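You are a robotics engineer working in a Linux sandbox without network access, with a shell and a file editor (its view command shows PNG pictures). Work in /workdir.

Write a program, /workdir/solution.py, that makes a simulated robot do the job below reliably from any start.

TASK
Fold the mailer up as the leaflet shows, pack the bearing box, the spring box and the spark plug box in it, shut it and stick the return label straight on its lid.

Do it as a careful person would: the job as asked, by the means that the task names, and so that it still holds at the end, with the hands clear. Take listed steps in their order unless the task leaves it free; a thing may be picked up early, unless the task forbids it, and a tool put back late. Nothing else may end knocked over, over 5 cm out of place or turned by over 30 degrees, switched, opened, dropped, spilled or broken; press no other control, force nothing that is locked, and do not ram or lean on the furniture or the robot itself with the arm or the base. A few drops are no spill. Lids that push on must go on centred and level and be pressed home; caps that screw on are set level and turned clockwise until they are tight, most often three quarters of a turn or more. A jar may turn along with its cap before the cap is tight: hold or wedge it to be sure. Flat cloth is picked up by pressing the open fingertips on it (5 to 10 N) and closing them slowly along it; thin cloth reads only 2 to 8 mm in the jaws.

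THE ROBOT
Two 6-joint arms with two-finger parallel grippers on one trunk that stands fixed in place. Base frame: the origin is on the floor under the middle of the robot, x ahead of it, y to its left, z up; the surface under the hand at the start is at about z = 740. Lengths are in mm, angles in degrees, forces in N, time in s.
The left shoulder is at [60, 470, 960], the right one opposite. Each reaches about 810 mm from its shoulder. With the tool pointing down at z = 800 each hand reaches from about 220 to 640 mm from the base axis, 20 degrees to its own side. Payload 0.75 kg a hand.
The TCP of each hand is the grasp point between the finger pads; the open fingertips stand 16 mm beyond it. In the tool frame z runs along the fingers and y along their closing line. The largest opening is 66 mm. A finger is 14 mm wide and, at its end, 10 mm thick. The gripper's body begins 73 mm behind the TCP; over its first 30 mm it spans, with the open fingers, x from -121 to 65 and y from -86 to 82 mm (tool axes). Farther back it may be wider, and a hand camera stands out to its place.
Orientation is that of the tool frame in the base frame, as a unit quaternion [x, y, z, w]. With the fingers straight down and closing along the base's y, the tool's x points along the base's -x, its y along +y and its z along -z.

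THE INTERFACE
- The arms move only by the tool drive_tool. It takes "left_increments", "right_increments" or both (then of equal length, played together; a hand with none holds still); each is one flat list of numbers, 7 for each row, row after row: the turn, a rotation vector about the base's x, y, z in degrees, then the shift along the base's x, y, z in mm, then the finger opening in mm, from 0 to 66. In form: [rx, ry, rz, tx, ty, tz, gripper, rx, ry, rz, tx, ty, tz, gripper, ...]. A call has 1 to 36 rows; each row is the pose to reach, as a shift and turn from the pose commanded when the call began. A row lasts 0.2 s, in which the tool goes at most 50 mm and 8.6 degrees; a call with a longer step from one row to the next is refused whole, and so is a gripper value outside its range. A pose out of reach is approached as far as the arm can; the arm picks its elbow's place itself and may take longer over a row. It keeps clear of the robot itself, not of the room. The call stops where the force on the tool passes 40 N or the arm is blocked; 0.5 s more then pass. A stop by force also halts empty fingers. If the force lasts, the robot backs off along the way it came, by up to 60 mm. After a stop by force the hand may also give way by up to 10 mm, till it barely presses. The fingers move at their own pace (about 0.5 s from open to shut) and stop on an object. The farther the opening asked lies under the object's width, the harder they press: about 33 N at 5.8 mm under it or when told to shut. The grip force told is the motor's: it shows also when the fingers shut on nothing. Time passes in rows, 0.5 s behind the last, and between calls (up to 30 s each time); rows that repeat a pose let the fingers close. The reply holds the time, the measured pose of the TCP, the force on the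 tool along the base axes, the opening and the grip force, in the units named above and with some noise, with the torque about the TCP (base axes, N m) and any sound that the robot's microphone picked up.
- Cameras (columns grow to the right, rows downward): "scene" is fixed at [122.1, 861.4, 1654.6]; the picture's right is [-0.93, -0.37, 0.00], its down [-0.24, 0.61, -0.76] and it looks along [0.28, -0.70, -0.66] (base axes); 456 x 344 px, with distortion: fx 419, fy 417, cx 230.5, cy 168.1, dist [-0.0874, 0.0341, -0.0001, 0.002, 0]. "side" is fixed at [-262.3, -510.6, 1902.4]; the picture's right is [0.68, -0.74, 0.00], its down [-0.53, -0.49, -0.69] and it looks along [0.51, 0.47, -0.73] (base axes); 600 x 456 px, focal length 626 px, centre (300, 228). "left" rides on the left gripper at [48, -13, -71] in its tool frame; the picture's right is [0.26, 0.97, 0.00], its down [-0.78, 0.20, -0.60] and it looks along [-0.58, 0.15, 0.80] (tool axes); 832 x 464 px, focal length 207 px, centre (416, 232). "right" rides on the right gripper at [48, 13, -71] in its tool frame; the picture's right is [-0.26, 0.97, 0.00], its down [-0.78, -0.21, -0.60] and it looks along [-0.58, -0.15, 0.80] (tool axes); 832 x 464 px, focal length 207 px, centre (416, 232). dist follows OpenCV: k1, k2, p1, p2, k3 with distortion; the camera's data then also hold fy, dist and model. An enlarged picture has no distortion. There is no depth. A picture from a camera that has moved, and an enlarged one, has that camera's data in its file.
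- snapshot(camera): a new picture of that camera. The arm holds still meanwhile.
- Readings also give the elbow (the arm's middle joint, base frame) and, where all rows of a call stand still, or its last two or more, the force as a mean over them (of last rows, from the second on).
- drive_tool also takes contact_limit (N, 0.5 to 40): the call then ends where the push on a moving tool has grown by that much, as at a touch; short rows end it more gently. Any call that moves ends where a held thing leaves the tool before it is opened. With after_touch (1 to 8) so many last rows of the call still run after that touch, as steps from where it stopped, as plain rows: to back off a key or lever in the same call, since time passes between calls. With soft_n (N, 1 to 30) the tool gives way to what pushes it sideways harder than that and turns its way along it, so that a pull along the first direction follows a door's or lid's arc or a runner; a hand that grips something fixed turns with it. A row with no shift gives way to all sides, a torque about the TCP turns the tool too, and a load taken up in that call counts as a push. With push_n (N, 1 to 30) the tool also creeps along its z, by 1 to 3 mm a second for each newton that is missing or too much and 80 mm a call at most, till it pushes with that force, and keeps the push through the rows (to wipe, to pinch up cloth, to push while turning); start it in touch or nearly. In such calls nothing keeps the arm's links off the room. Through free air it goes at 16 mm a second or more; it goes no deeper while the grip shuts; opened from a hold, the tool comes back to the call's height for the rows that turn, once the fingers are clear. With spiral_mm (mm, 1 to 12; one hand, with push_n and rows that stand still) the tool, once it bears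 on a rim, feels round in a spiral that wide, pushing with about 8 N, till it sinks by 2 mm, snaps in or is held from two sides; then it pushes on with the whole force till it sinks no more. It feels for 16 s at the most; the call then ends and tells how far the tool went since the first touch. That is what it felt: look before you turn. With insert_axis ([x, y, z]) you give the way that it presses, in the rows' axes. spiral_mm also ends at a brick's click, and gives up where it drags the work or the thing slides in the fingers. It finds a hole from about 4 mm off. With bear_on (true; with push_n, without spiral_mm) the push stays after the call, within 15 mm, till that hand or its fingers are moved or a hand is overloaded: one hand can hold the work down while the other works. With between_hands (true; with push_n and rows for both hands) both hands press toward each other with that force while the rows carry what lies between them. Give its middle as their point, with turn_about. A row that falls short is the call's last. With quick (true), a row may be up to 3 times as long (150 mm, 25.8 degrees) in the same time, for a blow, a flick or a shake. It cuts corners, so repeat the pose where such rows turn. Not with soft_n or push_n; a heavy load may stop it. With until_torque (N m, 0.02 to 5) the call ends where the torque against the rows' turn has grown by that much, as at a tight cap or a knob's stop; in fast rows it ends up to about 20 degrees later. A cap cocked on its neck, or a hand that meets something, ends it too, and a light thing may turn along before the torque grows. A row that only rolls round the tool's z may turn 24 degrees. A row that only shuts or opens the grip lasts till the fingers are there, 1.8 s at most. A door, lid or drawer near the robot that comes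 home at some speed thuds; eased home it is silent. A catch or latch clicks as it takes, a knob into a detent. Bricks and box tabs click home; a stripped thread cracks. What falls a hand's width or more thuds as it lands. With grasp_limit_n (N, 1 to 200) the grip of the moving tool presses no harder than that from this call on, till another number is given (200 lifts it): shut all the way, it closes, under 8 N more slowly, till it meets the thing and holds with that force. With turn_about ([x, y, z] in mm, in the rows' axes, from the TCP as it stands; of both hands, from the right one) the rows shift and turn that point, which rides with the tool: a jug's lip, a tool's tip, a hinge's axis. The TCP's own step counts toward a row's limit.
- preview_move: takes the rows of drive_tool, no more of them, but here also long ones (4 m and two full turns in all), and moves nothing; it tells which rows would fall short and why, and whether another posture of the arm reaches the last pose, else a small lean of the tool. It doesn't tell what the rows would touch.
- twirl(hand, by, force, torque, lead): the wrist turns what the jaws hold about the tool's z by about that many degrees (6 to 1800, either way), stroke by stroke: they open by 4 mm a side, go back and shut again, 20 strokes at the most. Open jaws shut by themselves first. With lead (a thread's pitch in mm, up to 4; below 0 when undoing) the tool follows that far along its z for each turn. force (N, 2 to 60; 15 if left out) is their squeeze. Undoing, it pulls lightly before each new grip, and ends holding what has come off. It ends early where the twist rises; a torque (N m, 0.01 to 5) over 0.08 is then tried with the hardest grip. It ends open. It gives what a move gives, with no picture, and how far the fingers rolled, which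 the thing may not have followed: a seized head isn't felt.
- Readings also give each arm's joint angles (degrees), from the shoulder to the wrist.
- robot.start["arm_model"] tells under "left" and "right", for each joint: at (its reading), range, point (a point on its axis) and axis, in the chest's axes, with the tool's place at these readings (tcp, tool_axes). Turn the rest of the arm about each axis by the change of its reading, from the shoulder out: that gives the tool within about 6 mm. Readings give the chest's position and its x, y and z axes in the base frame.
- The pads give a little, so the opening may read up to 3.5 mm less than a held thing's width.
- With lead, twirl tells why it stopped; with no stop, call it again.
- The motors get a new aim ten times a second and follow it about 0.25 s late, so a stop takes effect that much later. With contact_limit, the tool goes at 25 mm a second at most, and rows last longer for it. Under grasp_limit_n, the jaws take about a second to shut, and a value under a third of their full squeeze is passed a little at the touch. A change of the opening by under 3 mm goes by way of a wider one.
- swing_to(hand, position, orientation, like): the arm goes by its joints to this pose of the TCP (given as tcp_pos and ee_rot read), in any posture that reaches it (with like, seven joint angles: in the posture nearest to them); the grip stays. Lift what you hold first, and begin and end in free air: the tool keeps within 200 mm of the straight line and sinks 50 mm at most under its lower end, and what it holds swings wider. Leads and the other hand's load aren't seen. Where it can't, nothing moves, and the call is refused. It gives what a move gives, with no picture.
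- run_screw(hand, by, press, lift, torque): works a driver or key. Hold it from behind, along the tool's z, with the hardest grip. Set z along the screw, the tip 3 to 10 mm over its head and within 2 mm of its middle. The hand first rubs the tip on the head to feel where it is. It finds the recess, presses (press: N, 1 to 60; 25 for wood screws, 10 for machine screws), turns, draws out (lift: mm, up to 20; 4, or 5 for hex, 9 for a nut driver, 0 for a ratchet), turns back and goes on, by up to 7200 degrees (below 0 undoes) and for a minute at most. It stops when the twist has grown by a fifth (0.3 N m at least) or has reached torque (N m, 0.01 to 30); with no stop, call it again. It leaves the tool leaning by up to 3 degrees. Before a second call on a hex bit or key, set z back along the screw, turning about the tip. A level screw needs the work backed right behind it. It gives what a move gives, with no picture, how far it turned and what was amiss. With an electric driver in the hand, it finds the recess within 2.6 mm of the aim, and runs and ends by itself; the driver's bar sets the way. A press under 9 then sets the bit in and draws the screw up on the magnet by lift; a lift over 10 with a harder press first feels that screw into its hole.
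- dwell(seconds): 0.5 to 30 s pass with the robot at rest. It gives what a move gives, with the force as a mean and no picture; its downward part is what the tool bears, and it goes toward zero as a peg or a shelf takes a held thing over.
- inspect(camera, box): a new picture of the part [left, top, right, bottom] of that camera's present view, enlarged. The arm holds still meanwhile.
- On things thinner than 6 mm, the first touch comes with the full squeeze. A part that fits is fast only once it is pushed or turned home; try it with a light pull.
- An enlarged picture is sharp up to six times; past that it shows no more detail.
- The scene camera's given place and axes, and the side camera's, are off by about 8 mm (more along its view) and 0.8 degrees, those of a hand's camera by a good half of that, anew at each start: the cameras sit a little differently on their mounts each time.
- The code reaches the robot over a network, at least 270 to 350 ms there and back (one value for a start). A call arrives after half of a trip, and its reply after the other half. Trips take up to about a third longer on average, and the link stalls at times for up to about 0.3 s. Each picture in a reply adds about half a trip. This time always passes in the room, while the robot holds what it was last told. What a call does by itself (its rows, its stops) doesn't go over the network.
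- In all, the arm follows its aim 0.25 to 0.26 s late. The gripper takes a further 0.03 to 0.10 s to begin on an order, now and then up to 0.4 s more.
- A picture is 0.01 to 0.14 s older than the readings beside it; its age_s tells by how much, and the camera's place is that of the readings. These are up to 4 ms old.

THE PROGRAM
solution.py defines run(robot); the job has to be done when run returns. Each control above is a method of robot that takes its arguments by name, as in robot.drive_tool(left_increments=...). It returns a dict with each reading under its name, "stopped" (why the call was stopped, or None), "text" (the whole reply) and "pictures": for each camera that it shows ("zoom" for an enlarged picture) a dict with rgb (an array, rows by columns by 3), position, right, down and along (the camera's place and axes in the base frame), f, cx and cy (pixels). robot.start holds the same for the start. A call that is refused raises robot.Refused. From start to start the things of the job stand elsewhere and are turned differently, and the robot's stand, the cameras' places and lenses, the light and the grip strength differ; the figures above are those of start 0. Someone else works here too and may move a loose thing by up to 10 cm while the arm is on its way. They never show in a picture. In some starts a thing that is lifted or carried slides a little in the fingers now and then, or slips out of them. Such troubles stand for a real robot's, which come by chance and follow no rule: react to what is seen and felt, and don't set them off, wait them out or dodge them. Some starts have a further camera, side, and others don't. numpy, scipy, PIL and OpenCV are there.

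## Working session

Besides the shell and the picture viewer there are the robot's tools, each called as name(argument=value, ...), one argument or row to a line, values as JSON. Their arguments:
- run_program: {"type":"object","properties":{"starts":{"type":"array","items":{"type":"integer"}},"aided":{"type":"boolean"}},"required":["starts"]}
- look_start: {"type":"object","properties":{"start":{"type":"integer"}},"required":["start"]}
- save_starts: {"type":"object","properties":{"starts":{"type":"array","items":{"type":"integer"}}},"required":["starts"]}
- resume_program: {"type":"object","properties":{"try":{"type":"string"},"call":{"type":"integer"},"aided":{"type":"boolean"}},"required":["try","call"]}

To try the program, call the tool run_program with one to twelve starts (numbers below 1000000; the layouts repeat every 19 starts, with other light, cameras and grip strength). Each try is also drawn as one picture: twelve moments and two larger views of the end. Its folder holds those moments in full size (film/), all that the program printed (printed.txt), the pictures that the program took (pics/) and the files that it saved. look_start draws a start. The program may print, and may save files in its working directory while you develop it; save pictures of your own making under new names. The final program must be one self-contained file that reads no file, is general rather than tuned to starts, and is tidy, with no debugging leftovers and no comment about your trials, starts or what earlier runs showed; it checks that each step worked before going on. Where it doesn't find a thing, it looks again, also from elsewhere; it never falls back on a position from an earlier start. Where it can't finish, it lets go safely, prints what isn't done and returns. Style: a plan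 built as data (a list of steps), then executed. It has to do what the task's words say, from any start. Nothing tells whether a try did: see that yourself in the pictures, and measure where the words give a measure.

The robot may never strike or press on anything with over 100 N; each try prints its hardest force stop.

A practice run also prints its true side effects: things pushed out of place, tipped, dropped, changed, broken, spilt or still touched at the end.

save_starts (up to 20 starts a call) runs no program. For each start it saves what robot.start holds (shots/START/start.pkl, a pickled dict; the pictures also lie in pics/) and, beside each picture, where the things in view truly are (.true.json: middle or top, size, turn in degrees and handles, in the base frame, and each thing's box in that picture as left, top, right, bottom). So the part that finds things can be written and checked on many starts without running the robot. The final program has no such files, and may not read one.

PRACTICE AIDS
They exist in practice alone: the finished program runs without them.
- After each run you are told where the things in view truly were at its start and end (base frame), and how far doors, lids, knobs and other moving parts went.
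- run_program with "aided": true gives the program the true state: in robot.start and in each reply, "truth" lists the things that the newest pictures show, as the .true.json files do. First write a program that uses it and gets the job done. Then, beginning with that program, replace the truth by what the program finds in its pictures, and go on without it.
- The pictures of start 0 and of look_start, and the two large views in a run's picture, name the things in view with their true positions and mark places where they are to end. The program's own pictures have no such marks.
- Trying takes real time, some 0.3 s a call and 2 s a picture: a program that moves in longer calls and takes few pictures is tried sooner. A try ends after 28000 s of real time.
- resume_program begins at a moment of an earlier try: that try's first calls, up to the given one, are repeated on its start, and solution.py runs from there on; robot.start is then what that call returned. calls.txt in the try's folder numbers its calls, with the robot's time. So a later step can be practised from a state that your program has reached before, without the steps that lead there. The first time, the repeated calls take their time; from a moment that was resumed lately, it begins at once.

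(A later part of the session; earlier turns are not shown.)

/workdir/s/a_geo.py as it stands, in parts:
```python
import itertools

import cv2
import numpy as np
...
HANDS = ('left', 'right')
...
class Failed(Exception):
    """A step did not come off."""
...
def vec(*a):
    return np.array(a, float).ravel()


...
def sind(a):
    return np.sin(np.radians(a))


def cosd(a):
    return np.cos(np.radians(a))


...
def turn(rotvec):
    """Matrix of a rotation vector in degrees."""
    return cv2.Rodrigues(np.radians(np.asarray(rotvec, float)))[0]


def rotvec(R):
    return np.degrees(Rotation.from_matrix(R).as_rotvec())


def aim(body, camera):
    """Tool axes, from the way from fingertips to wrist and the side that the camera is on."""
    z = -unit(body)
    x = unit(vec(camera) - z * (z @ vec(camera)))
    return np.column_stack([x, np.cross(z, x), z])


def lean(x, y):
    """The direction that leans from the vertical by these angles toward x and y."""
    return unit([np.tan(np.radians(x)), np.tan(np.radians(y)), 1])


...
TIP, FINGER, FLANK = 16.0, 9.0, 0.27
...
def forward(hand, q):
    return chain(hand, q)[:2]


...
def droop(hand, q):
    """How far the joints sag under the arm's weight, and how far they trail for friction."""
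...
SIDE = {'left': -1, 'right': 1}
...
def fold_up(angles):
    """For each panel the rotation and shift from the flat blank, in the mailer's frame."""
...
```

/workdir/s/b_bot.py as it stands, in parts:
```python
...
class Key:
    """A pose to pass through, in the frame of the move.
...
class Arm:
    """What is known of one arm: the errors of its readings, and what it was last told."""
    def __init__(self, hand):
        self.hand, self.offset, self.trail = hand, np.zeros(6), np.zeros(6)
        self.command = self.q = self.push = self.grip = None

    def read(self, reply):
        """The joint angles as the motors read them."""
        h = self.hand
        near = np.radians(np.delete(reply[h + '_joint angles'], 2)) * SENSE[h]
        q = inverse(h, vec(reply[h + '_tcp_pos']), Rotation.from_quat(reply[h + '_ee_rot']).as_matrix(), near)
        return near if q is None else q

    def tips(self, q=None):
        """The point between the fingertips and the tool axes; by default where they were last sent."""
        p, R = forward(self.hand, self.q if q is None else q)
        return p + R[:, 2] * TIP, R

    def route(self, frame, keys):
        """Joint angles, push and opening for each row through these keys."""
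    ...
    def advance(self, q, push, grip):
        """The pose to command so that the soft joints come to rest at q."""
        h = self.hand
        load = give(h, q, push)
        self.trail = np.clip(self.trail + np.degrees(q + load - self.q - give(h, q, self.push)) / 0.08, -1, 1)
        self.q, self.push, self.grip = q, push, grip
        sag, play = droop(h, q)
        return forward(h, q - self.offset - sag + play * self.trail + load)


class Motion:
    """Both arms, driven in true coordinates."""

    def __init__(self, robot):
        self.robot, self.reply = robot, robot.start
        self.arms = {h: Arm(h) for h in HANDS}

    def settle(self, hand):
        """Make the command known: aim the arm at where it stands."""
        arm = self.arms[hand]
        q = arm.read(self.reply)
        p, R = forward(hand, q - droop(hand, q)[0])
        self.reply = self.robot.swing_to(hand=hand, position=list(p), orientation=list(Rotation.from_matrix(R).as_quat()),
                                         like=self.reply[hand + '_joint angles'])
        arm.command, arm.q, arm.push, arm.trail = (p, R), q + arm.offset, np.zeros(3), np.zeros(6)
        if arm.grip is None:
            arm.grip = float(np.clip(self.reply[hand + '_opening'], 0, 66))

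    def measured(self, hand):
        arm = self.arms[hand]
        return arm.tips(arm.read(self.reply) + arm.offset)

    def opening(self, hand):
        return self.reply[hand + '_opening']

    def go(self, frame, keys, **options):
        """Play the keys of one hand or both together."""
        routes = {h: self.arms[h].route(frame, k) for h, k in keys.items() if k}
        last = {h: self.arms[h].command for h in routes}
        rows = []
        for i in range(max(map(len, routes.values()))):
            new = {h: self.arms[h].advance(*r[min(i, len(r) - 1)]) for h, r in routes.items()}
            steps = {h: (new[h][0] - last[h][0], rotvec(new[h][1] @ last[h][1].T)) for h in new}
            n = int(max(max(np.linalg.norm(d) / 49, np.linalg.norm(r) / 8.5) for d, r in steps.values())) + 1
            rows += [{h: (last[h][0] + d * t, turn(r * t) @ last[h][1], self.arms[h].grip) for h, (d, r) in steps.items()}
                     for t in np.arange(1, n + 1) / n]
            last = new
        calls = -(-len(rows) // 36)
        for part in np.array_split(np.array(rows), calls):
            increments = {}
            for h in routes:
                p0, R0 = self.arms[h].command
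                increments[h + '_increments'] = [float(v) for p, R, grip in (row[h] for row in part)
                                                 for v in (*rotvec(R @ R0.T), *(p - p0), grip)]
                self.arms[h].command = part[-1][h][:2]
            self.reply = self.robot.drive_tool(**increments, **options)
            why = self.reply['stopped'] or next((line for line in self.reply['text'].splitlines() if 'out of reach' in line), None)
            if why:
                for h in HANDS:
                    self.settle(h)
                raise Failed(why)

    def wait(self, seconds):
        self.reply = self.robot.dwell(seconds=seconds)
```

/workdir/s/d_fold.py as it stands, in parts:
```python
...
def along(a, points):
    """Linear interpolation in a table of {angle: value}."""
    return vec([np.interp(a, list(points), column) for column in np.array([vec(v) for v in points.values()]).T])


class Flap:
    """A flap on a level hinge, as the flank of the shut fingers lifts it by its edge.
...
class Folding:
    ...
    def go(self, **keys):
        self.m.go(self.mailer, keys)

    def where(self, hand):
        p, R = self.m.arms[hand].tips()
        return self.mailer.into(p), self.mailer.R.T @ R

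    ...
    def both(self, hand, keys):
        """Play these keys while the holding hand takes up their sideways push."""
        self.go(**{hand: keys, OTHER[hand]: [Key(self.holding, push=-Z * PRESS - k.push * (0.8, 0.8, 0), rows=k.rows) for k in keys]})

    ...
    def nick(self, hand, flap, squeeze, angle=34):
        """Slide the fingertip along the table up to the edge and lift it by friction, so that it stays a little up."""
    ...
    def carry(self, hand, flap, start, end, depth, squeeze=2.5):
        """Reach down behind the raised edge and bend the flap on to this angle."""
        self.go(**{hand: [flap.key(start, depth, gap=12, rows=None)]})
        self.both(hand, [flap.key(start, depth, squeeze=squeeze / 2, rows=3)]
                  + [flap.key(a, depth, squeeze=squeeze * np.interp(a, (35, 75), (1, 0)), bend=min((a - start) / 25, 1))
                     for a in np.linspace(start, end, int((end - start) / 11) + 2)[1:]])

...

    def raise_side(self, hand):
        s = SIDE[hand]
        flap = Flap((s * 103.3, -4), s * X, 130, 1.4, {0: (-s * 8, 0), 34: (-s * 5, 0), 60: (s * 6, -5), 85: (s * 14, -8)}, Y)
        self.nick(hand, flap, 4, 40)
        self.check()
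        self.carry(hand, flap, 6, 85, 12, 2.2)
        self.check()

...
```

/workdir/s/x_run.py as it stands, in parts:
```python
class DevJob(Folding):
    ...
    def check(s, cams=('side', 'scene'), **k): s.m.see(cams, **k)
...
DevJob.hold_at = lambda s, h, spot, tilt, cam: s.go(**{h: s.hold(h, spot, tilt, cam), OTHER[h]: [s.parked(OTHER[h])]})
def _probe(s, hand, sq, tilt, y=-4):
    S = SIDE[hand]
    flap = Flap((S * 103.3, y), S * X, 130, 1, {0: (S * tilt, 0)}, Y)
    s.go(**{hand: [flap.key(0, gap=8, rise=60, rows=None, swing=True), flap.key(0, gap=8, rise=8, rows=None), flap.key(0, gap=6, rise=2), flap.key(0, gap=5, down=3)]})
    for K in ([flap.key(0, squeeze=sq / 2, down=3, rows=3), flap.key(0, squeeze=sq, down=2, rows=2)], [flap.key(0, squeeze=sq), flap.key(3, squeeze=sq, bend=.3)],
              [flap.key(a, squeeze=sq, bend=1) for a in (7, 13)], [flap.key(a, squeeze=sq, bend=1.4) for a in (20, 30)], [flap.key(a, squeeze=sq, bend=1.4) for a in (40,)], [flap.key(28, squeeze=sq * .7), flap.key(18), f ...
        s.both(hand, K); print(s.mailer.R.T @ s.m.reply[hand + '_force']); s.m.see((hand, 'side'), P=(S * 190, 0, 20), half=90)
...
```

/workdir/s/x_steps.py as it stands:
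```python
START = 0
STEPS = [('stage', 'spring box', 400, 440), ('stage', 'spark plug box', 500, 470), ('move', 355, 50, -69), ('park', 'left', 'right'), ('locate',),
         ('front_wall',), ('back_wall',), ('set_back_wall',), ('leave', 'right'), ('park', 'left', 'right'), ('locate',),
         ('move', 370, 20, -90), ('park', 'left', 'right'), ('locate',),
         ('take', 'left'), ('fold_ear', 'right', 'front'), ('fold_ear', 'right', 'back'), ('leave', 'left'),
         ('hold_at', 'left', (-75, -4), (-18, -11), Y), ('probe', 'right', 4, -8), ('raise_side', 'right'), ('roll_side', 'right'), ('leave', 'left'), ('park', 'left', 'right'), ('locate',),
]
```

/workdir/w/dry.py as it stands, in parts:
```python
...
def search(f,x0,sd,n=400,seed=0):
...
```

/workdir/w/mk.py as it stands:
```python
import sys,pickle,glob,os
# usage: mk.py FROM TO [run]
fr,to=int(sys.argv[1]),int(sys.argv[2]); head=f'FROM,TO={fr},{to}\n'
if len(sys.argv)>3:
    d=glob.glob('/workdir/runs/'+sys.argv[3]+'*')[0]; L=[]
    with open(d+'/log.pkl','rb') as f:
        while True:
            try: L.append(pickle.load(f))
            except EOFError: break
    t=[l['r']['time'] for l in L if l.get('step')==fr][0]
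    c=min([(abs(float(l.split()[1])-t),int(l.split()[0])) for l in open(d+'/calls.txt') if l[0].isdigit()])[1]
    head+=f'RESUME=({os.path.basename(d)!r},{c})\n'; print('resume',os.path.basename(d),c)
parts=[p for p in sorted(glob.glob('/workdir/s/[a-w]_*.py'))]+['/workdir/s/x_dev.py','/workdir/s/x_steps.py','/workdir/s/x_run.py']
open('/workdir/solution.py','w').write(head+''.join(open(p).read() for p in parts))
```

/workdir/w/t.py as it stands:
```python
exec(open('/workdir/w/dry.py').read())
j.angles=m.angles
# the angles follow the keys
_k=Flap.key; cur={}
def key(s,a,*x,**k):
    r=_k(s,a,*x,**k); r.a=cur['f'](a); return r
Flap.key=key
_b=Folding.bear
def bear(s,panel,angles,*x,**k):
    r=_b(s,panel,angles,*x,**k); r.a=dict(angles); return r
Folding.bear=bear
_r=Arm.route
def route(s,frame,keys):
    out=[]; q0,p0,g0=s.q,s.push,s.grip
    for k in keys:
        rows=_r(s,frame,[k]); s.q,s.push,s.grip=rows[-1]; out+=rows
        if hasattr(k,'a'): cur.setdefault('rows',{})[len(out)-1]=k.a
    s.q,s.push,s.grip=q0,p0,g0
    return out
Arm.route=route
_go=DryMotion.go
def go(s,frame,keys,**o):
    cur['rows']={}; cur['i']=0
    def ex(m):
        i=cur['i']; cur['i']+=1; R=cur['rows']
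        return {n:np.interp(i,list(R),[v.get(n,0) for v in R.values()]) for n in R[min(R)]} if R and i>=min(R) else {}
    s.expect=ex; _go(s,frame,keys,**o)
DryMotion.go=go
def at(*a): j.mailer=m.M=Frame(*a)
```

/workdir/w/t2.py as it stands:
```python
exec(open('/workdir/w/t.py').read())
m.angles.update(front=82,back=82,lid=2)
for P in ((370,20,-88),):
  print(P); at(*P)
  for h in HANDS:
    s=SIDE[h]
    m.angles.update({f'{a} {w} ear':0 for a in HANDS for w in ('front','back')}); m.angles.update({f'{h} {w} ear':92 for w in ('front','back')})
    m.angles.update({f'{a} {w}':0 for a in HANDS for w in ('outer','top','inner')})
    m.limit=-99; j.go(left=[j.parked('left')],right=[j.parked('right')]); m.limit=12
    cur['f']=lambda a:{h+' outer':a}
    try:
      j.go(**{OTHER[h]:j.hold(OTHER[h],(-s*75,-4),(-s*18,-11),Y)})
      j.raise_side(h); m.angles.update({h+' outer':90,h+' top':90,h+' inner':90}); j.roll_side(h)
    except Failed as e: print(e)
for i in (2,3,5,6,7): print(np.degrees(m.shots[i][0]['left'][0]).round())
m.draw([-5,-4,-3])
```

View /workdir/w/a.png

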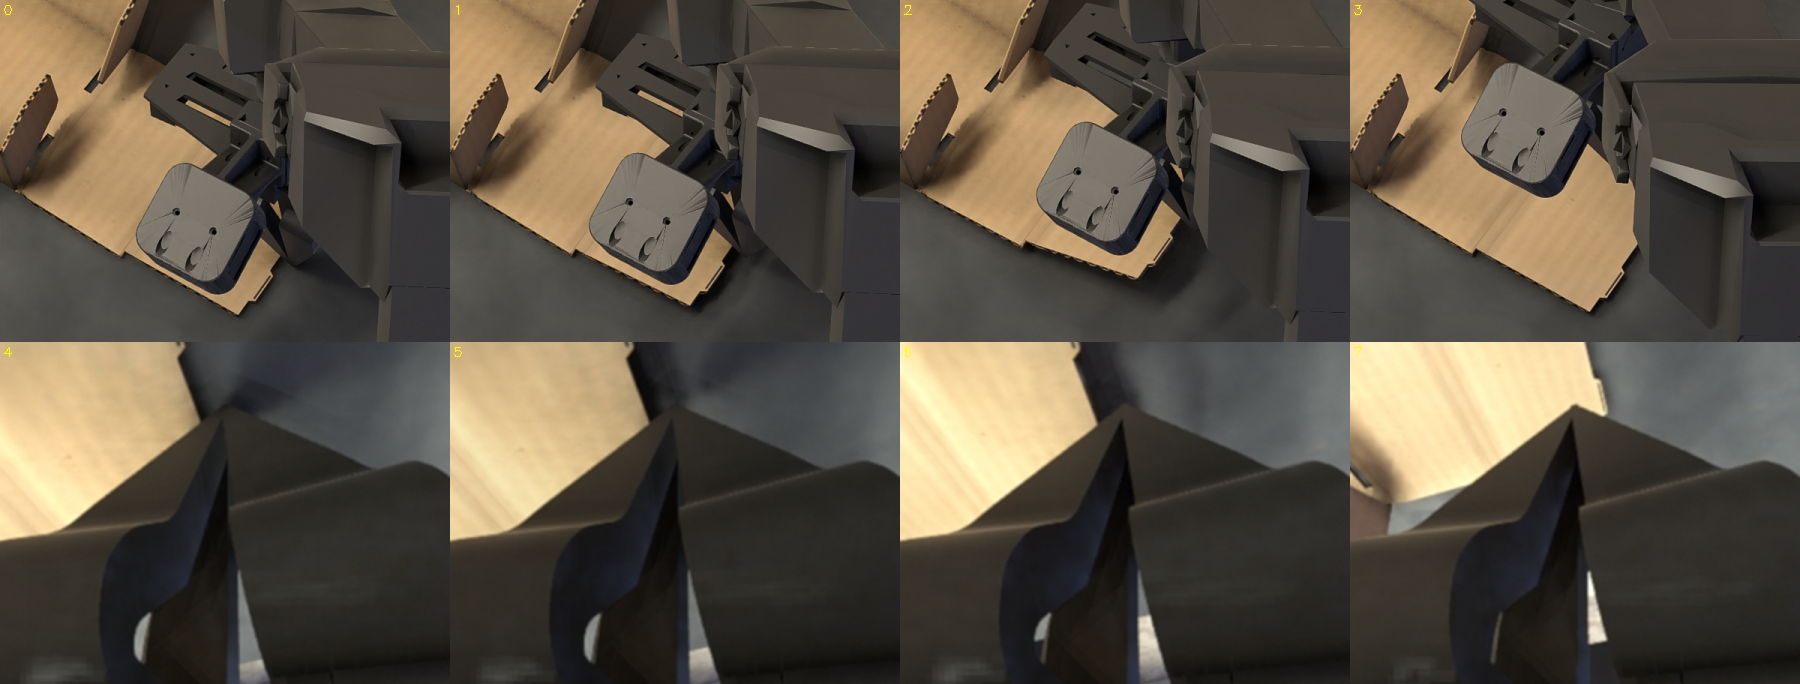

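```bash
cd /workdir; python3 - <<'E'
p='s/d_fold.py'; t=open(p).read()
t=t.replace("""        flap = Flap((s * 103.3, -4), s * X, 130, 1.4, {0: (-s * 8, 0), 34: (-s * 5, 0), 60: (s * 6, -5), 85: (s * 14, -8)}, Y)
        self.nick(hand, flap, 4, 40)
        self.check()
        self.carry(hand, flap, 6, 85, 12, 2.2)
""","""        self.nick(hand, Flap((s * 169.7, -2), s * X, 63.3, 2.4, {0: (-s * 9, 0)}, Y), 4.2, 52)
        self.check()
        flap = Flap((s * 103.3, -2), s * X, 128.5, 1.4, {0: (-s * 6, 0), 25: (0, 0), 60: (s * 10, -5), 85: (s * 14, -8)}, Y)
        self.carry(hand, flap, 6, 85, 11, 2.5)
""")
open(p,'w').write(t)
p='s/x_run.py'; t=open(p).read(); t=t[:t.index('def _probe')]; open(p,'w').write(t)
E
sed -i "s/('probe', 'right', 4, -8), //" s/x_steps.py; python3 w/mk.py 18 24 035
```

```text
resume 035_start0 80
```

resume_program(
  try="035_start0",
  call=80,
  aided=true,
)

```text
start 0: the program ran to its end; ended at 355 s after 27 calls; force stops 0; side effects: none; picture: runs/039_start0/film.png
truly, at the start (base frame, mm): mailer middle [374.0, -22.0, 741.0], turned -84.0 degrees; bearing box middle [595.0, 392.0, 749.0], turned -48.0 degrees; mailer inside top [378.0, -21.0, 743.0], turned -84.0 degrees; spring box middle [424.0, 280.0, 749.0], turned 48.0 degrees; spark plug box middle [605.0, 232.0, 751.0], turned 101.0 degrees; return label middle [554.0, -312.0, 815.0], turned -120.0 degrees; mailer front wall middle [287.0, -30.0, 741.0], turned to 0.0 degrees (shut 90.0, open 0.0); mailer right outer wall middle [388.0, -156.0, 741.0], turned to -0.0 degrees (shut 90.0, open 0.0); mailer right front ear middle [300.0, -155.0, 741.0], turned to -0.0 degrees (shut 90.0, open 0.0); mailer right wall top middle [391.0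, -191.0, 741.0], turned to 0.0 degrees (shut 90.0, open 0.0); mailer back wall middle [462.0, -13.0, 741.0], turned to -0.0 degrees (shut 90.0, open 0.0); mailer right back ear middle [473.0, -138.0, 741.0], turned to 0.0 degrees (shut 90.0, open 0.0); mailer right inner wall middle [394.0, -225.0, 741.0], turned to 0.0 degrees (shut 90.0, open 0.0); mailer left front ear middle [276.0, 94.0, 741.0], turned to -0.0 degrees (shut 90.0, open 0.0); mailer left outer wall middle [361.0, 113.0, 741.0], turned to -0.0 degrees (shut 90.0, open 0.0); mailer left back ear middle [448.0, 111.0, 741.0], turned to 0.0 degrees (shut 90.0, open 0.0)
truly, at the end (base frame, mm): mailer middle [382.0, 25.0, 741.0], turned -84.0 degrees; bearing box middle [595.0, 392.0, 749.0], turned -48.0 degrees; mailer inside top [386.0, 26.0, 743.0], turned -84.0 degrees; spring box middle [408.0, 439.0, 749.0], turned 47.0 degrees; spark plug box middle [505.0, 467.0, 751.0], turned 101.0 degrees; return label middle [554.0, -312.0, 815.0], turned -120.0 degrees; mailer right inner wall middle [395.0, -91.0, 831.0], turned to 48.0 degrees (shut 90.0, open 0.0); mailer right wall top middle [396.0, -106.0, 801.0], turned to 9.9 degrees (shut 90.0, open 0.0); mailer left inner wall middle [360.0, 228.0, 742.0], turned to 0.1 degrees (shut 90.0, open 0.0); mailer left front ear middle [299.0, 142.0, 769.0], turned to -5.4 degrees (shut 90.0, open 0.0); mailer left wall top middle [364.0, 194.0, 742.0], turned to -0.1 degrees (shut 90.0, open 0.0); mailer right outer wall middle [395.0, -92.0, 770.0], turned to 63.4 degrees (shut 90.0, open 0.0); mailer right front ear middle [348.0, -75.0, 779.0], turned to 97.7 degrees (shut 90.0, open 0.0); mailer left lid wing middle [478.0, 151.0, 848.0],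 turned to 1.2 degrees (shut 90.0, open 0.0); mailer right lid wing middle [503.0, -78.0, 847.0], turned to 0.1 degrees (shut 90.0, open 0.0); mailer left outer wall middle [368.0, 160.0, 742.0], turned to 0.0 degrees (shut 90.0, open 0.0)
truly, parts that move: mailer front wall turns from 90 (shut) to 0 (open) degrees: 0 at the start, 0 to 72.3 on the way, 68.4 at the end; mailer right outer wall turns from 90 (shut) to 0 (open) degrees: -0 at the start, -0 to 109.6 on the way, 63.4 at the end; mailer right front ear turns from 90 (shut) to 0 (open) degrees: -0 at the start, -0 to 150.8 on the way, 97.7 at the end; mailer right wall top turns from 90 (shut) to 0 (open) degrees: 0 at the start, -0.1 to 21.4 on the way, 9.9 at the end; mailer back wall turns from 90 (shut) to 0 (open) degrees: -0 at the start, -0 to 66.8 on the way, 66.8 at the end; mailer right back ear turns from 90 (shut) to 0 (open) degrees: 0 at the start, 0 to 147.5 on the way, 87.8 at the end; mailer right inner wall turns from 90 (shut) to 0 (open) degrees: 0 at the start, 0 to 83.7 on the way, 48 at the end; mailer left front ear turns from 90 (shut) to 0 (open) degrees: -0 at the start, -5.4 to -0 on the way, -5.4 at the end
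    rbe=82 lfe=-5 rfe=98 | ([380.0, 26.0, 741.0], -84.0, 0) [376.3  26.7 -84.1]
== 18 hold_at left (-75, -4) (-18, -11) [0. 1. 0.]
t307 l[-75,-4,4] e[0,0,-1] r[249,-40,170] e[-1,0,0]
== 19 raise_side right
t311 r[248,-3,1] e[1,-1,-1]
t317 r[248,-1,28] e[-1,1,1] l[-75,-4,4] e[0,0,-1]
    ri=10 lfe=-5 rt=6 front=72 back=67 | ([380.0, 26.0, 741.0], -84.0, 0) 
t320 r[255,-3,2] e[-1,-1,-1]
t324 r[123,-1,117] e[-2,0,2] l[-75,-4,4] e[0,0,-1]
    ri=25 rt=17 lfe=-5 front=72 ro=66 rfe=98 | ([381.0, 26.0, 741.0], -84.0, 0) 
== 20 roll_side right
t331 r[72,-3,69] e[-11,1,24] g44
    ri=57 rt=21 ro=99 rfe=128 rbe=116 lfe=-5 front=71 | ([381.0, 26.0, 741.0], -84.0, 0) 
t335 r[74,-3,62] e[-25,1,36] g15
    rt=18 ri=77 ro=109 rfe=150 rbe=146 lfe=-5 front=62 | ([381.0, 26.0, 741.0], -84.0, 0) 
t342 r[74,-3,62] e[-26,1,35] g14
    rt=11 ri=84 ro=110 rfe=150 rbe=148 lfe=-5 front=61 | ([381.0, 26.0, 741.0], -84.0, 0) 
t346 r[99,-13,99] e[-1,1,2] g31
    ri=52 rt=11 lfe=-5 rfe=98 ro=82 rbe=88 front=68 | ([381.0, 26.0, 741.0], -84.0, 0) 
== 21 leave left
t350 l[-189,-26,109] e[1,-1,-1]
== 22 park left right
t353 l[-249,-40,170] e[1,0,0] r[250,-41,170] e[0,-1,0]
== 23 locate
    ri=48 rt=10 lfe=-5 ro=63 rfe=98 | ([382.0, 25.0, 741.0], -84.0, 0) [378.4  26.  -83.8]
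```

```bash
cd /workdir
python3 - <<'E'
p='s/d_fold.py'; t=open(p).read()
t=t[:t.index("    def raise_side")]+'''    def hook_side(self, hand):
        s = SIDE[hand]
        flap = Flap((s * 169.7, -2), s * X, 63.3, 2.5, {0: (-s * 9, 0), 52: (-s * 7, 0)}, Y)
        self.nick(hand, flap, 4, 52)
        self.check()
        flap.tilt = {15: (-s * 6, 0), 60: (s * 4, -4), 95: (s * 16, -8)}
        self.carry(hand, flap, 15, 98, 11)
        self.check()

    def roll_side(self, hand):
        """One fingertip carries the inner wall over while the other comes to back the outer wall; then they pinch."""
        s = SIDE[hand]

        def key(outer, hook, grip=None, rows=2):
            reach, tilt, slack, force = along(outer + hook, {100: (47, 16, 40, 3), 170: (47, 14, 12, 3), 200: (45, 12, 0, 3), 270: (40, 0, 0, 0)})
            Rf, tf = fold_up({f'{hand} outer': outer, f'{hand} top': hook * 0.45, f'{hand} inner': hook * 0.55})[f'{hand} inner']
            tip = Rf @ vec(s * (173.1 + reach), -2, 0) + tf - Rf[:, 2] * FINGER * max(0, sind(outer + hook + tilt))
            R = turn(Y * s * tilt) @ aim(lean(0, -8), Y)
            grip = (66 if outer < 90 else min(66, (104.8 - s * tip[0]) / cosd(tilt) + slack)) if grip is None else grip
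            return Key(tip, R, grip, Rf[:, 2] * force, rows, (0, -s * np.sign(R[0, 1]) * grip / 2, 0))
        self.go(**{hand: [key(4, 94, 0), key(8, 94, rows=6)] + [key(a, 94) for a in np.linspace(20, 88, 7)]})
        self.check()
        self.go(**{hand: [key(90, a) for a in np.linspace(100, 140, 5)]})
        self.check()
        self.go(**{hand: [key(90, a) for a in np.linspace(150, 180, 4)]})
        self.check()
        self.go(**{hand: [Key(grip=0, rows=1), Key(rows=4)]})
        self.check()
        p = self.where(hand)[0]
        self.go(**{hand: [Key(grip=30, rows=2), Key(rows=2), Key(p + (0, -10, 70))]})
        self.check()
'''
open(p,'w').write(t)
E
sed -i "s/raise_side/hook_side/" s/x_steps.py w/t2.py; sed -i "s/cur\['f'\]=lambda a:{h+' outer':a}/cur['f']=lambda a:{h+' top':a}/" w/t2.py; python3 w/t2.py | head -12;  python3 w/mk.py 18 24 035
```

```text
(370, 20, -88)
#1 n27 
#2 n19 
#3 n25 l.fing/linner=-2@9
#4 n1 l.fing/linner=6@0
#5 n19 l.fing/linner=-2@3
#6 n22 l.fing/louter=12@21
#7 n10 l.fing/louter=-1@3 l.fing/lfront ear=4@5 l.fing/ltop=4@9 l.fing/lback ear=5@9 l.fing/linner=5@4
#8 n8 l.fing/louter=-0@5 l.fing/linner=0@7 l.fing/ltop=0@7 l.fing/lfront ear=2@7 l.fing/lback ear=2@7
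#9 n5 l.fing/linner=-5@1 l.fing/louter=-5@0 l.fing/ltop=-4@1 l.fing/lfront ear=-3@1 l.fing/lback ear=1@1
#10 n7 l.fing/linner=3@0 l.fing/louter=3@0 l.fing/ltop=3@0 l.fing/lfront ear=5@0 l.fing/lback ear=5@0
#12 n27 
resume 035_start0 80
```

resume_program(
  try="035_start0",
  call=80,
  aided=true,
)

```text
start 0: the program ran to its end; ended at 338 s after 19 calls; force stops 0; side effects: return box is still touched; return box right side is still touched; return box right inner is still touched; picture: runs/040_start0/film.png
truly, at the start (base frame, mm): mailer middle [374.0, -22.0, 741.0], turned -84.0 degrees; bearing box middle [595.0, 392.0, 749.0], turned -48.0 degrees; mailer inside top [378.0, -21.0, 743.0], turned -84.0 degrees; spring box middle [424.0, 280.0, 749.0], turned 48.0 degrees; spark plug box middle [605.0, 232.0, 751.0], turned 101.0 degrees; return label middle [554.0, -312.0, 815.0], turned -120.0 degrees; mailer front wall middle [287.0, -30.0, 741.0], turned to 0.0 degrees (shut 90.0, open 0.0); mailer right outer wall middle [388.0, -156.0, 741.0], turned to -0.0 degrees (shut 90.0, open 0.0); mailer right front ear middle [300.0, -155.0, 741.0], turned to -0.0 degrees (shut 90.0, open 0.0); mailer right wall top middle [391.0, -191.0, 741.0], turned to 0.0 degrees (shut 90.0, open 0.0); mailer back wall middle [462.0, -13.0, 741.0], turned to -0.0 degrees (shut 90.0, open 0.0); mailer right back ear middle [473.0, -138.0, 741.0], turned to 0.0 degrees (shut 90.0, open 0.0); mailer right inner wall middle [394.0, -225.0, 741.0], turned to 0.0 degrees (shut 90.0, open 0.0); mailer left front ear middle [276.0, 94.0, 741.0], turned to -0.0 degrees (shut 90.0, open 0.0); mailer left outer wall middle [361.0, 113.0, 741.0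], turned to -0.0 degrees (shut 90.0, open 0.0); mailer left back ear middle [448.0, 111.0, 741.0], turned to 0.0 degrees (shut 90.0, open 0.0)
truly, at the end (base frame, mm): mailer middle [382.0, 26.0, 742.0], turned -83.0 degrees; bearing box middle [595.0, 392.0, 749.0], turned -48.0 degrees; mailer inside top [386.0, 26.0, 743.0], turned -83.0 degrees; spring box middle [408.0, 439.0, 749.0], turned 47.0 degrees; spark plug box middle [505.0, 467.0, 751.0], turned 101.0 degrees; return label middle [554.0, -312.0, 815.0], turned -120.0 degrees; mailer right inner wall middle [391.0, -52.0, 791.0], turned to 114.8 degrees (shut 90.0, open 0.0); mailer right wall top middle [394.0, -76.0, 808.0], turned to 14.8 degrees (shut 90.0, open 0.0); mailer right outer wall middle [394.0, -77.0, 773.0], turned to 89.6 degrees (shut 90.0, open 0.0); mailer right front ear middle [352.0, -78.0, 778.0], turned to 90.2 degrees (shut 90.0, open 0.0); mailer right back ear middle [439.0, -68.0, 779.0], turned to 89.4 degrees (shut 90.0, open 0.0); mailer left outer wall middle [366.0, 160.0, 742.0], turned to 0.1 degrees (shut 90.0, open 0.0); mailer left front ear middle [300.0, 142.0, 770.0], turned to -5.4 degrees (shut 90.0, open 0.0); mailer left back ear middle [435.0, 158.0, 769.0], turned to -1.0 degrees (shut 90.0, open 0.0); mailer left wall top middle [362.0, 195.0, 742.0], turned to -0.1 degrees (shut 90.0, open 0.0); mailer front wall middle [317.0, 18.0, 771.0], turned to 72.4 degrees (shut 90.0, open 0.0)
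truly, parts that move: mailer front wall turns from 90 (shut) to 0 (open) degrees: 0 at the start, 0 to 72.4 on the way, 72.4 at the end; mailer right outer wall turns from 90 (shut) to 0 (open) degrees: -0 at the start, -0 to 90.7 on the way, 89.6 at the end; mailer right front ear turns from 90 (shut) to 0 (open) degrees: -0 at the start, -0 to 97.7 on the way, 90.2 at the end; mailer right wall top turns from 90 (shut) to 0 (open) degrees: 0 at the start, -0.1 to 19.7 on the way, 14.8 at the end; mailer back wall turns from 90 (shut) to 0 (open) degrees: -0 at the start, -0 to 66.8 on the way, 66.8 at the end; mailer right back ear turns from 90 (shut) to 0 (open) degrees: 0 at the start, 0 to 91.9 on the way, 89.4 at the end; mailer right inner wall turns from 90 (shut) to 0 (open) degrees: 0 at the start, 0 to 115.5 on the way, 114.8 at the end; mailer left front ear turns from 90 (shut) to 0 (open) degrees: -0 at the start, -5.4 to -0 on the way, -5.4 at the end
    rbe=82 lfe=-5 rfe=98 | ([380.0, 26.0, 741.0], -84.0, 0) [376.3  26.7 -84.1]
== 18 hold_at left (-75, -4) (-18, -11) [0. 1. 0.]
t306 l[-75,-5,4] e[0,-1,-1] r[250,-40,170] e[0,0,0]
== 19 hook_side right
t311 r[249,-2,1] e[2,0,-1]
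t317 r[249,0,27] e[-1,2,1] l[-75,-5,4] e[0,-1,-1]
    ri=10 lfe=-5 rt=5 front=72 back=67 | ([380.0, 26.0, 741.0], -84.0, 0) 
t319 r[255,-3,6] e[-1,-1,-1]
t324 r[171,-1,54] e[-1,1,3] l[-75,-5,4] e[0,-1,-1]
    ri=77 rt=20 lfe=-5 ro=5 rfe=98 rbe=82 front=72 | ([381.0, 26.0, 741.0], -84.0, 0) 
== 20 roll_side right
t330 r[89,-3,59] e[2,-1,-3] g66
    rt=17 ri=82 ro=90 rfe=98 rbe=90 lfe=-5 front=72 | ([381.0, 26.0, 741.0], -84.0, 0) 
t337 r[86,-1,43] e[0,-1,0] g37
FAILED stopped in row 10 (right hand): the held thing left the tool; the commanded pose is now the measured one
    ri=115 rt=15 ro=90 rfe=90 rbe=89 lfe=-5 front=72 | ([382.0, 26.0, 742.0], -83.0, 0)
```

```bash
cd /workdir; python3 - <<'E'
p='s/b_bot.py'; t=open(p).read()
t=t[:t.index("class Motion:")]+'''class Motion:
    """Both arms, driven in true coordinates."""

    def __init__(self, robot):
        self.robot, self.reply = robot, robot.start
        self.arms = {h: Arm(h) for h in HANDS}

    def anchor(self, hand):
        """Make the command known by aiming the arm at where it stands."""
        arm = self.arms[hand]
        q = arm.read(self.reply)
        p, R = arm.command = forward(hand, q - droop(hand, q)[0])
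        try:
            self.reply = self.robot.swing_to(hand=hand, position=list(p), orientation=list(Rotation.from_matrix(R).as_quat()),
                                             like=self.reply[hand + '_joint angles'])
            arm.adrift = False
        except self.robot.Refused:
            arm.adrift = True
        return q

    def settle(self, hand):
        """Start afresh from where the arm stands."""
        arm = self.arms[hand]
        arm.q, arm.push, arm.trail = self.anchor(hand) + arm.offset, np.zeros(3), np.zeros(6)
        if arm.grip is None:
            arm.grip = float(np.clip(self.reply[hand + '_opening'], 0, 66))

    def measured(self, hand):
        arm = self.arms[hand]
        return arm.tips(arm.read(self.reply) + arm.offset)

    def opening(self, hand):
        return self.reply[hand + '_opening']

    def go(self, frame, keys, carrying=False):
        """Play the keys of one hand or both together. Unless carrying, what leaves the jaws is no reason to stop."""
        routes = {h: self.arms[h].route(frame, k) for h, k in keys.items() if k}
        rows = [{h: self.arms[h].advance(*r[min(i, len(r) - 1)]) for h, r in routes.items()}
                for i in range(max(map(len, routes.values())))]
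        while rows:
            rows = self.paced(rows)
            count = -(-len(rows) // -(-len(rows) // 36))
            why = self.send(rows[:count])
            if why and not carrying and 'left the tool' in why:
                count = int(re.search(r'row (\\d+)', why)[1]) - 1
                idle = {h: (*arm.command, arm.grip) for h, arm in self.arms.items()}
                rows = [{**idle, **row} for row in rows]
                for h in HANDS:
                    self.anchor(h)
            elif why:
                for h in HANDS:
                    self.settle(h)
                raise Failed(why)
            rows = rows[count:]

    def paced(self, rows):
        """The rows, with more put in wherever a step would be too long."""
        last, paced = {h: self.arms[h].command for h in rows[0]}, []
        for row in rows:
            steps = {h: (p - last[h][0], rotvec(R @ last[h][1].T)) for h, (p, R, _) in row.items()}
            n = int(max(max(np.linalg.norm(d) / 49, np.linalg.norm(r) / 8.5) for d, r in steps.values())) + 1
            paced += [{h: (last[h][0] + d * t, turn(r * t) @ last[h][1], row[h][2]) for h, (d, r) in steps.items()}
                      for t in np.arange(1, n + 1) / n]
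            last = row
        return paced

    def send(self, rows):
        """One call; tells why it ended early, if it did."""
        increments = {}
        for h in rows[0]:
            p0, R0 = self.arms[h].command
            increments[h + '_increments'] = [float(v) for p, R, grip in (row[h] for row in rows)
                                             for v in (*rotvec(R @ R0.T), *(p - p0), grip)]
            self.arms[h].command = rows[-1][h][:2]
        self.reply = self.robot.drive_tool(**increments)
        return self.reply['stopped'] or next((line for line in self.reply['text'].splitlines() if 'out of reach' in line), None)

    def wait(self, seconds):
        self.reply = self.robot.dwell(seconds=seconds)
'''
t=t.replace("        return forward(h, q - self.offset - sag + play * self.trail + load)","        return (*forward(h, q - self.offset - sag + play * self.trail + load), grip)")
t=t.replace('"""The pose to command so','"""The pose and opening to command so')
t=t.replace("        self.command = self.q = self.push = self.grip = None","        self.command = self.q = self.push = self.grip = self.adrift = None")
open(p,'w').write(t)
p='s/a_geo.py'; t=open(p).read(); t=t.replace("import itertools\n","import itertools\nimport re\n"); open(p,'w').write(t)
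E
python3 w/mk.py 18 24 035
```

```text
resume 035_start0 80
```

resume_program(
  try="035_start0",
  call=80,
  aided=true,
)

```text
start 0: the program ran to its end; ended at 347 s after 28 calls; force stops 0; side effects: return box is still touched; return box right side is still touched; return box right inner is still touched; picture: runs/041_start0/film.png
truly, at the start (base frame, mm): mailer middle [374.0, -22.0, 741.0], turned -84.0 degrees; bearing box middle [595.0, 392.0, 749.0], turned -48.0 degrees; mailer inside top [378.0, -21.0, 743.0], turned -84.0 degrees; spring box middle [424.0, 280.0, 749.0], turned 48.0 degrees; spark plug box middle [605.0, 232.0, 751.0], turned 101.0 degrees; return label middle [554.0, -312.0, 815.0], turned -120.0 degrees; mailer front wall middle [287.0, -30.0, 741.0], turned to 0.0 degrees (shut 90.0, open 0.0); mailer right outer wall middle [388.0, -156.0, 741.0], turned to -0.0 degrees (shut 90.0, open 0.0); mailer right front ear middle [300.0, -155.0, 741.0], turned to -0.0 degrees (shut 90.0, open 0.0); mailer right wall top middle [391.0, -191.0, 741.0], turned to 0.0 degrees (shut 90.0, open 0.0); mailer back wall middle [462.0, -13.0, 741.0], turned to -0.0 degrees (shut 90.0, open 0.0); mailer right back ear middle [473.0, -138.0, 741.0], turned to 0.0 degrees (shut 90.0, open 0.0); mailer right inner wall middle [394.0, -225.0, 741.0], turned to 0.0 degrees (shut 90.0, open 0.0); mailer left front ear middle [276.0, 94.0, 741.0], turned to -0.0 degrees (shut 90.0, open 0.0); mailer left outer wall middle [361.0, 113.0, 741.0], turned to -0.0 degrees (shut 90.0, open 0.0); mailer left back ear middle [448.0, 111.0, 741.0], turned to 0.0 degrees (shut 90.0, open 0.0)
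truly, at the end (base frame, mm): mailer middle [381.0, 26.0, 742.0], turned -83.0 degrees; bearing box middle [595.0, 392.0, 749.0], turned -48.0 degrees; mailer inside top [385.0, 26.0, 743.0], turned -83.0 degrees; spring box middle [408.0, 439.0, 749.0], turned 47.0 degrees; spark plug box middle [505.0, 467.0, 751.0], turned 101.0 degrees; return label middle [554.0, -312.0, 815.0], turned -120.0 degrees; mailer right inner wall middle [390.0, -53.0, 789.0], turned to 111.3 degrees (shut 90.0, open 0.0); mailer right wall top middle [393.0, -76.0, 808.0], turned to 25.5 degrees (shut 90.0, open 0.0); mailer right outer wall middle [393.0, -77.0, 774.0], turned to 89.4 degrees (shut 90.0, open 0.0); mailer right front ear middle [352.0, -78.0, 778.0], turned to 89.3 degrees (shut 90.0, open 0.0); mailer right back ear middle [437.0, -68.0, 779.0], turned to 89.2 degrees (shut 90.0, open 0.0); mailer left outer wall middle [366.0, 160.0, 741.0], turned to 0.2 degrees (shut 90.0, open 0.0); mailer left front ear middle [300.0, 142.0, 770.0], turned to -5.4 degrees (shut 90.0, open 0.0); mailer left back ear middle [435.0, 158.0, 769.0], turned to -1.0 degrees (shut 90.0, open 0.0); mailer left wall top middle [362.0, 195.0, 742.0], turned to -0.1 degrees (shut 90.0, open 0.0); mailer front wall middle [316.0, 19.0, 772.0], turned to 72.8 degrees (shut 90.0, open 0.0)
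truly, parts that move: mailer front wall turns from 90 (shut) to 0 (open) degrees: 0 at the start, 0 to 72.8 on the way, 72.8 at the end; mailer right outer wall turns from 90 (shut) to 0 (open) degrees: -0 at the start, -0 to 90.7 on the way, 89.4 at the end; mailer right front ear turns from 90 (shut) to 0 (open) degrees: -0 at the start, -0 to 97.7 on the way, 89.3 at the end; mailer right wall top turns from 90 (shut) to 0 (open) degrees: 0 at the start, -0.1 to 26.4 on the way, 25.5 at the end; mailer back wall turns from 90 (shut) to 0 (open) degrees: -0 at the start, -0 to 66.8 on the way, 66.8 at the end; mailer right back ear turns from 90 (shut) to 0 (open) degrees: 0 at the start, 0 to 92.4 on the way, 89.2 at the end; mailer right inner wall turns from 90 (shut) to 0 (open) degrees: 0 at the start, 0 to 113.6 on the way, 111.3 at the end; mailer left front ear turns from 90 (shut) to 0 (open) degrees: -0 at the start, -5.4 to -0 on the way, -5.4 at the end
    rbe=82 lfe=-5 rfe=98 | ([380.0, 26.0, 741.0], -84.0, 0) [376.3  26.7 -84.1]
== 18 hold_at left (-75, -4) (-18, -11) [0. 1. 0.]
t307 l[-75,-5,4] e[0,-1,-1] r[249,-40,170] e[-1,0,0]
== 19 hook_side right
t311 r[248,-2,1] e[1,0,-1]
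t317 r[248,0,27] e[-1,2,1] l[-75,-5,4] e[0,-1,-1]
    ri=10 lfe=-5 rt=6 front=72 back=67 | ([380.0, 26.0, 741.0], -84.0, 0) 
t319 r[255,-2,7] e[-2,0,0]
t324 r[171,-1,53] e[-2,1,2] l[-75,-5,4] e[0,-1,-1]
    ri=77 rt=21 lfe=-5 ro=4 rfe=98 rbe=82 front=72 | ([381.0, 26.0, 741.0], -84.0, 0) 
== 20 roll_side right
t330 r[90,-3,59] e[3,-1,-3] g66
    rt=19 ri=80 ro=91 rfe=98 rbe=92 lfe=-5 front=72 | ([381.0, 26.0, 741.0], -84.0, 0) 
t334 r[85,-1,39] e[-1,1,6] g37
    ri=113 rt=20 ro=90 rfe=90 rbe=90 lfe=-5 front=72 | ([381.0, 26.0, 741.0], -84.0, 0) 
t338 r[87,-1,38] e[-13,1,13] g33
    ri=112 rt=26 ro=90 rfe=90 rbe=89 lfe=-5 front=72 | ([381.0, 26.0, 741.0], -84.0, 0) 
t340 r[87,-1,38] e[-13,1,13] g33
    ri=112 rt=26 ro=90 rfe=90 rbe=89 lfe=-5 front=73 | ([381.0, 26.0, 741.0], -84.0, 0) 
t345 r[87,-1,39] e[0,0,0] g34
FAILED right hand out of reach, approached as far as the arm can: row 1 (row 1: the arm can't take that pose from this posture; short by 0.0 mm and 3.0 degrees)
    ri=111 rt=26 ro=89 rfe=89 rbe=89 lfe=-5 front=73 | ([381.0, 26.0, 742.0], -83.0, 0)
```

```bash
cd /workdir
python3 - <<'E'
p='s/d_fold.py'; t=open(p).read()
t=t.replace("""        self.carry(hand, flap, 15, 98, 11)
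        self.check()
""","""        self.carry(hand, flap, 15, 80, 11)
        self.check()
        R = aim(lean(s * 35, -4), Y)

        def key(x, z=13.5, force=0, rows=2):
            return Key((s * x, -2, z), R, 0, -X * s * force, rows, (0, -s * np.sign(R[0, 1]) * FINGER, 0))
        self.both(hand, [key(215, 40, rows=4), key(215, rows=2), key(195, force=2, rows=3), key(180, force=5, rows=3)])
        self.check()
        for x in (176, 172, 168, 164):
            self.both(hand, [key(x, force=13, rows=3)])
            self.check(('side',))
        self.both(hand, [key(178, force=3, rows=3), key(205, rows=3)])
        self.check()
""")
open(p,'w').write(t)
E
python3 w/mk.py 18 20 035
```

```text
resume 035_start0 80
```

resume_program(
  try="035_start0",
  call=80,
  aided=true,
)

```text
start 0: the program ran to its end; ended at 325 s after 13 calls; force stops 0; side effects: return box is still touched; return box right inner is still touched; picture: runs/042_start0/film.png
truly, at the start (base frame, mm): mailer middle [374.0, -22.0, 741.0], turned -84.0 degrees; bearing box middle [595.0, 392.0, 749.0], turned -48.0 degrees; mailer inside top [378.0, -21.0, 743.0], turned -84.0 degrees; spring box middle [424.0, 280.0, 749.0], turned 48.0 degrees; spark plug box middle [605.0, 232.0, 751.0], turned 101.0 degrees; return label middle [554.0, -312.0, 815.0], turned -120.0 degrees; mailer front wall middle [287.0, -30.0, 741.0], turned to 0.0 degrees (shut 90.0, open 0.0); mailer right outer wall middle [388.0, -156.0, 741.0], turned to -0.0 degrees (shut 90.0, open 0.0); mailer right front ear middle [300.0, -155.0, 741.0], turned to -0.0 degrees (shut 90.0, open 0.0); mailer right wall top middle [391.0, -191.0, 741.0], turned to 0.0 degrees (shut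 90.0, open 0.0); mailer back wall middle [462.0, -13.0, 741.0], turned to -0.0 degrees (shut 90.0, open 0.0); mailer right back ear middle [473.0, -138.0, 741.0], turned to 0.0 degrees (shut 90.0, open 0.0); mailer right inner wall middle [394.0, -225.0, 741.0], turned to 0.0 degrees (shut 90.0, open 0.0); mailer left front ear middle [276.0, 94.0, 741.0], turned to -0.0 degrees (shut 90.0, open 0.0); mailer left outer wall middle [361.0, 113.0, 741.0], turned to -0.0 degrees (shut 90.0, open 0.0); mailer left back ear middle [448.0, 111.0, 741.0], turned to 0.0 degrees (shut 90.0, open 0.0)
truly, at the end (base frame, mm): mailer middle [381.0, 26.0, 741.0], turned -84.0 degrees; bearing box middle [595.0, 392.0, 749.0], turned -48.0 degrees; mailer inside top [385.0, 27.0, 743.0], turned -84.0 degrees; spring box middle [408.0, 439.0, 749.0], turned 47.0 degrees; spark plug box middle [505.0, 467.0, 751.0], turned 101.0 degrees; return label middle [554.0, -312.0, 815.0], turned -120.0 degrees; mailer right inner wall middle [401.0, -151.0, 780.0], turned to 55.0 degrees (shut 90.0, open 0.0); mailer left outer wall middle [366.0, 160.0, 741.0], turned to 0.0 degrees (shut 90.0, open 0.0); mailer right wall top middle [400.0, -142.0, 748.0], turned to 20.0 degrees (shut 90.0, open 0.0); mailer left front ear middle [299.0, 142.0, 769.0], turned to -5.4 degrees (shut 90.0, open 0.0); mailer left back ear middle [435.0, 158.0, 769.0], turned to -1.0 degrees (shut 90.0, open 0.0); mailer right outer wall middle [396.0, -108.0, 744.0], turned to 4.5 degrees (shut 90.0, open 0.0); mailer left wall top middle [362.0, 195.0, 742.0], turned to -0.1 degrees (shut 90.0, open 0.0); mailer front wall middle [315.0, 19.0, 771.0], turned to 72.3 degrees (shut 90.0, open 0.0); mailer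 right back ear middle [438.0, -71.0, 779.0], turned to 82.3 degrees (shut 90.0, open 0.0); mailer right front ear middle [350.0, -75.0, 778.0], turned to 97.6 degrees (shut 90.0, open 0.0)
truly, parts that move: mailer front wall turns from 90 (shut) to 0 (open) degrees: 0 at the start, 0 to 72.3 on the way, 72.3 at the end; mailer right outer wall turns from 90 (shut) to 0 (open) degrees: -0 at the start, -0 to 4.5 on the way, 4.5 at the end; mailer right front ear turns from 90 (shut) to 0 (open) degrees: -0 at the start, -0 to 97.7 on the way, 97.6 at the end; mailer right wall top turns from 90 (shut) to 0 (open) degrees: 0 at the start, -0.1 to 20.1 on the way, 20 at the end; mailer back wall turns from 90 (shut) to 0 (open) degrees: -0 at the start, -0 to 66.8 on the way, 66.8 at the end; mailer right back ear turns from 90 (shut) to 0 (open) degrees: 0 at the start, 0 to 82.4 on the way, 82.3 at the end; mailer right inner wall turns from 90 (shut) to 0 (open) degrees: 0 at the start, 0 to 55 on the way, 55 at the end; mailer left front ear turns from 90 (shut) to 0 (open) degrees: -0 at the start, -5.4 to -0 on the way, -5.4 at the end
    rbe=82 lfe=-5 rfe=98 | ([380.0, 26.0, 741.0], -84.0, 0) [376.3  26.7 -84.1]
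== 18 hold_at left (-75, -4) (-18, -11) [0. 1. 0.]
t306 l[-75,-5,4] e[0,-1,-1] r[250,-40,170] e[0,0,0]
== 19 hook_side right
t311 r[248,-2,1] e[1,0,-1]
t317 r[248,0,27] e[-1,2,1] l[-75,-5,4] e[0,-1,-1]
    ri=11 lfe=-5 rt=5 front=72 back=67 | ([380.0, 26.0, 741.0], -84.0, 0) 
t319 r[255,-3,6] e[-1,-1,0]
t323 r[190,0,52] e[-2,0,2] l[-75,-4,4] e[0,0,-1]
    ri=55 rt=20 lfe=-5 ro=4 front=72 rbe=82 rfe=98 | ([381.0, 26.0, 741.0], -84.0, 0) 
t323 r[190,0,52] e[-2,0,2] l[-75,-4,4] e[0,0,-1]
FAILED the right hand cannot go straight to [ 397. -195.  775.]
    ri=55 rt=20 lfe=-5 ro=4 front=72 rbe=82 rfe=98 | ([381.0, 26.0, 741.0], -84.0, 0)
```

```bash
cd /workdir; python3 - <<'E'
p='s/d_fold.py'; t=open(p).read()
t=t.replace("""        R = aim(lean(s * 35, -4), Y)

        def key(x, z=13.5, force=0, rows=2):
            return Key((s * x, -2, z), R, 0, -X * s * force, rows, (0, -s * np.sign(R[0, 1]) * FINGER, 0))
        self.both(hand, [key(215, 40, rows=4), key(215, rows=2), key(195, force=2, rows=3), key(180, force=5, rows=3)])
""","""        R = aim(lean(s * 38, 0), X * s)

        def key(x, z=11, force=0, rows=2, swing=False):
            return Key((s * x, -2, z), R, 0, -X * s * force, rows, (-6.5, 0, 0), swing)
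        self.both(hand, [Key((s * 245, -2, 70), rows=4)])
        self.go(**{hand: [key(245, 60, rows=None, swing=True), key(225, rows=4)]})
        self.check()
        self.both(hand, [key(195, force=2, rows=3), key(180, force=5, rows=3)])
""")
open(p,'w').write(t)
E
sed -i 's/; m.angles.update({h+. outer.:90.*//; /^for i in/d; /^m.draw/d' w/t2.py; python3 w/t2.py; python3 w/mk.py 18 20 035
```

```text
(370, 20, -88)
#1 n27 
#2 n19 
#3 n25 l.fing/linner=-2@9
#4 n1 l.fing/linner=6@0
#5 n15 l.fing/linner=-2@3
#6 n4 
#7 n16 
#8 n6 l.fing/ltop=9@5 l.fing/linner=9@5
#9 n3 l.fing/ltop=6@2 l.fing/linner=6@2
#10 n3 l.fing/linner=3@2 l.fing/ltop=3@2
#11 n3 l.fing/linner=-1@2 l.fing/ltop=1@2
#12 n3 l.fing/linner=-4@2 l.fing/ltop=-1@2
#13 n6 l.fing/linner=-0@0 l.fing/ltop=1@0
#15 n27 
#16 n19 
#17 n25 r.fing/rinner=-2@9
#18 n1 r.fing/rinner=6@0
#19 n15 r.fing/rinner=-2@3
#20 n4 
#21 n15 
#22 n6 r.fing/rtop=9@5 r.fing/rinner=9@5
#23 n3 r.fing/rtop=6@2 r.fing/rinner=6@2
#24 n3 r.fing/rinner=3@2 r.fing/rtop=3@2
#25 n3 r.fing/rinner=-1@2 r.fing/rtop=1@2
#26 n3 r.fing/rinner=-4@2 r.fing/rtop=-1@2
#27 n6 r.fing/rinner=-0@0 r.fing/rtop=1@0
resume 035_start0 80
```

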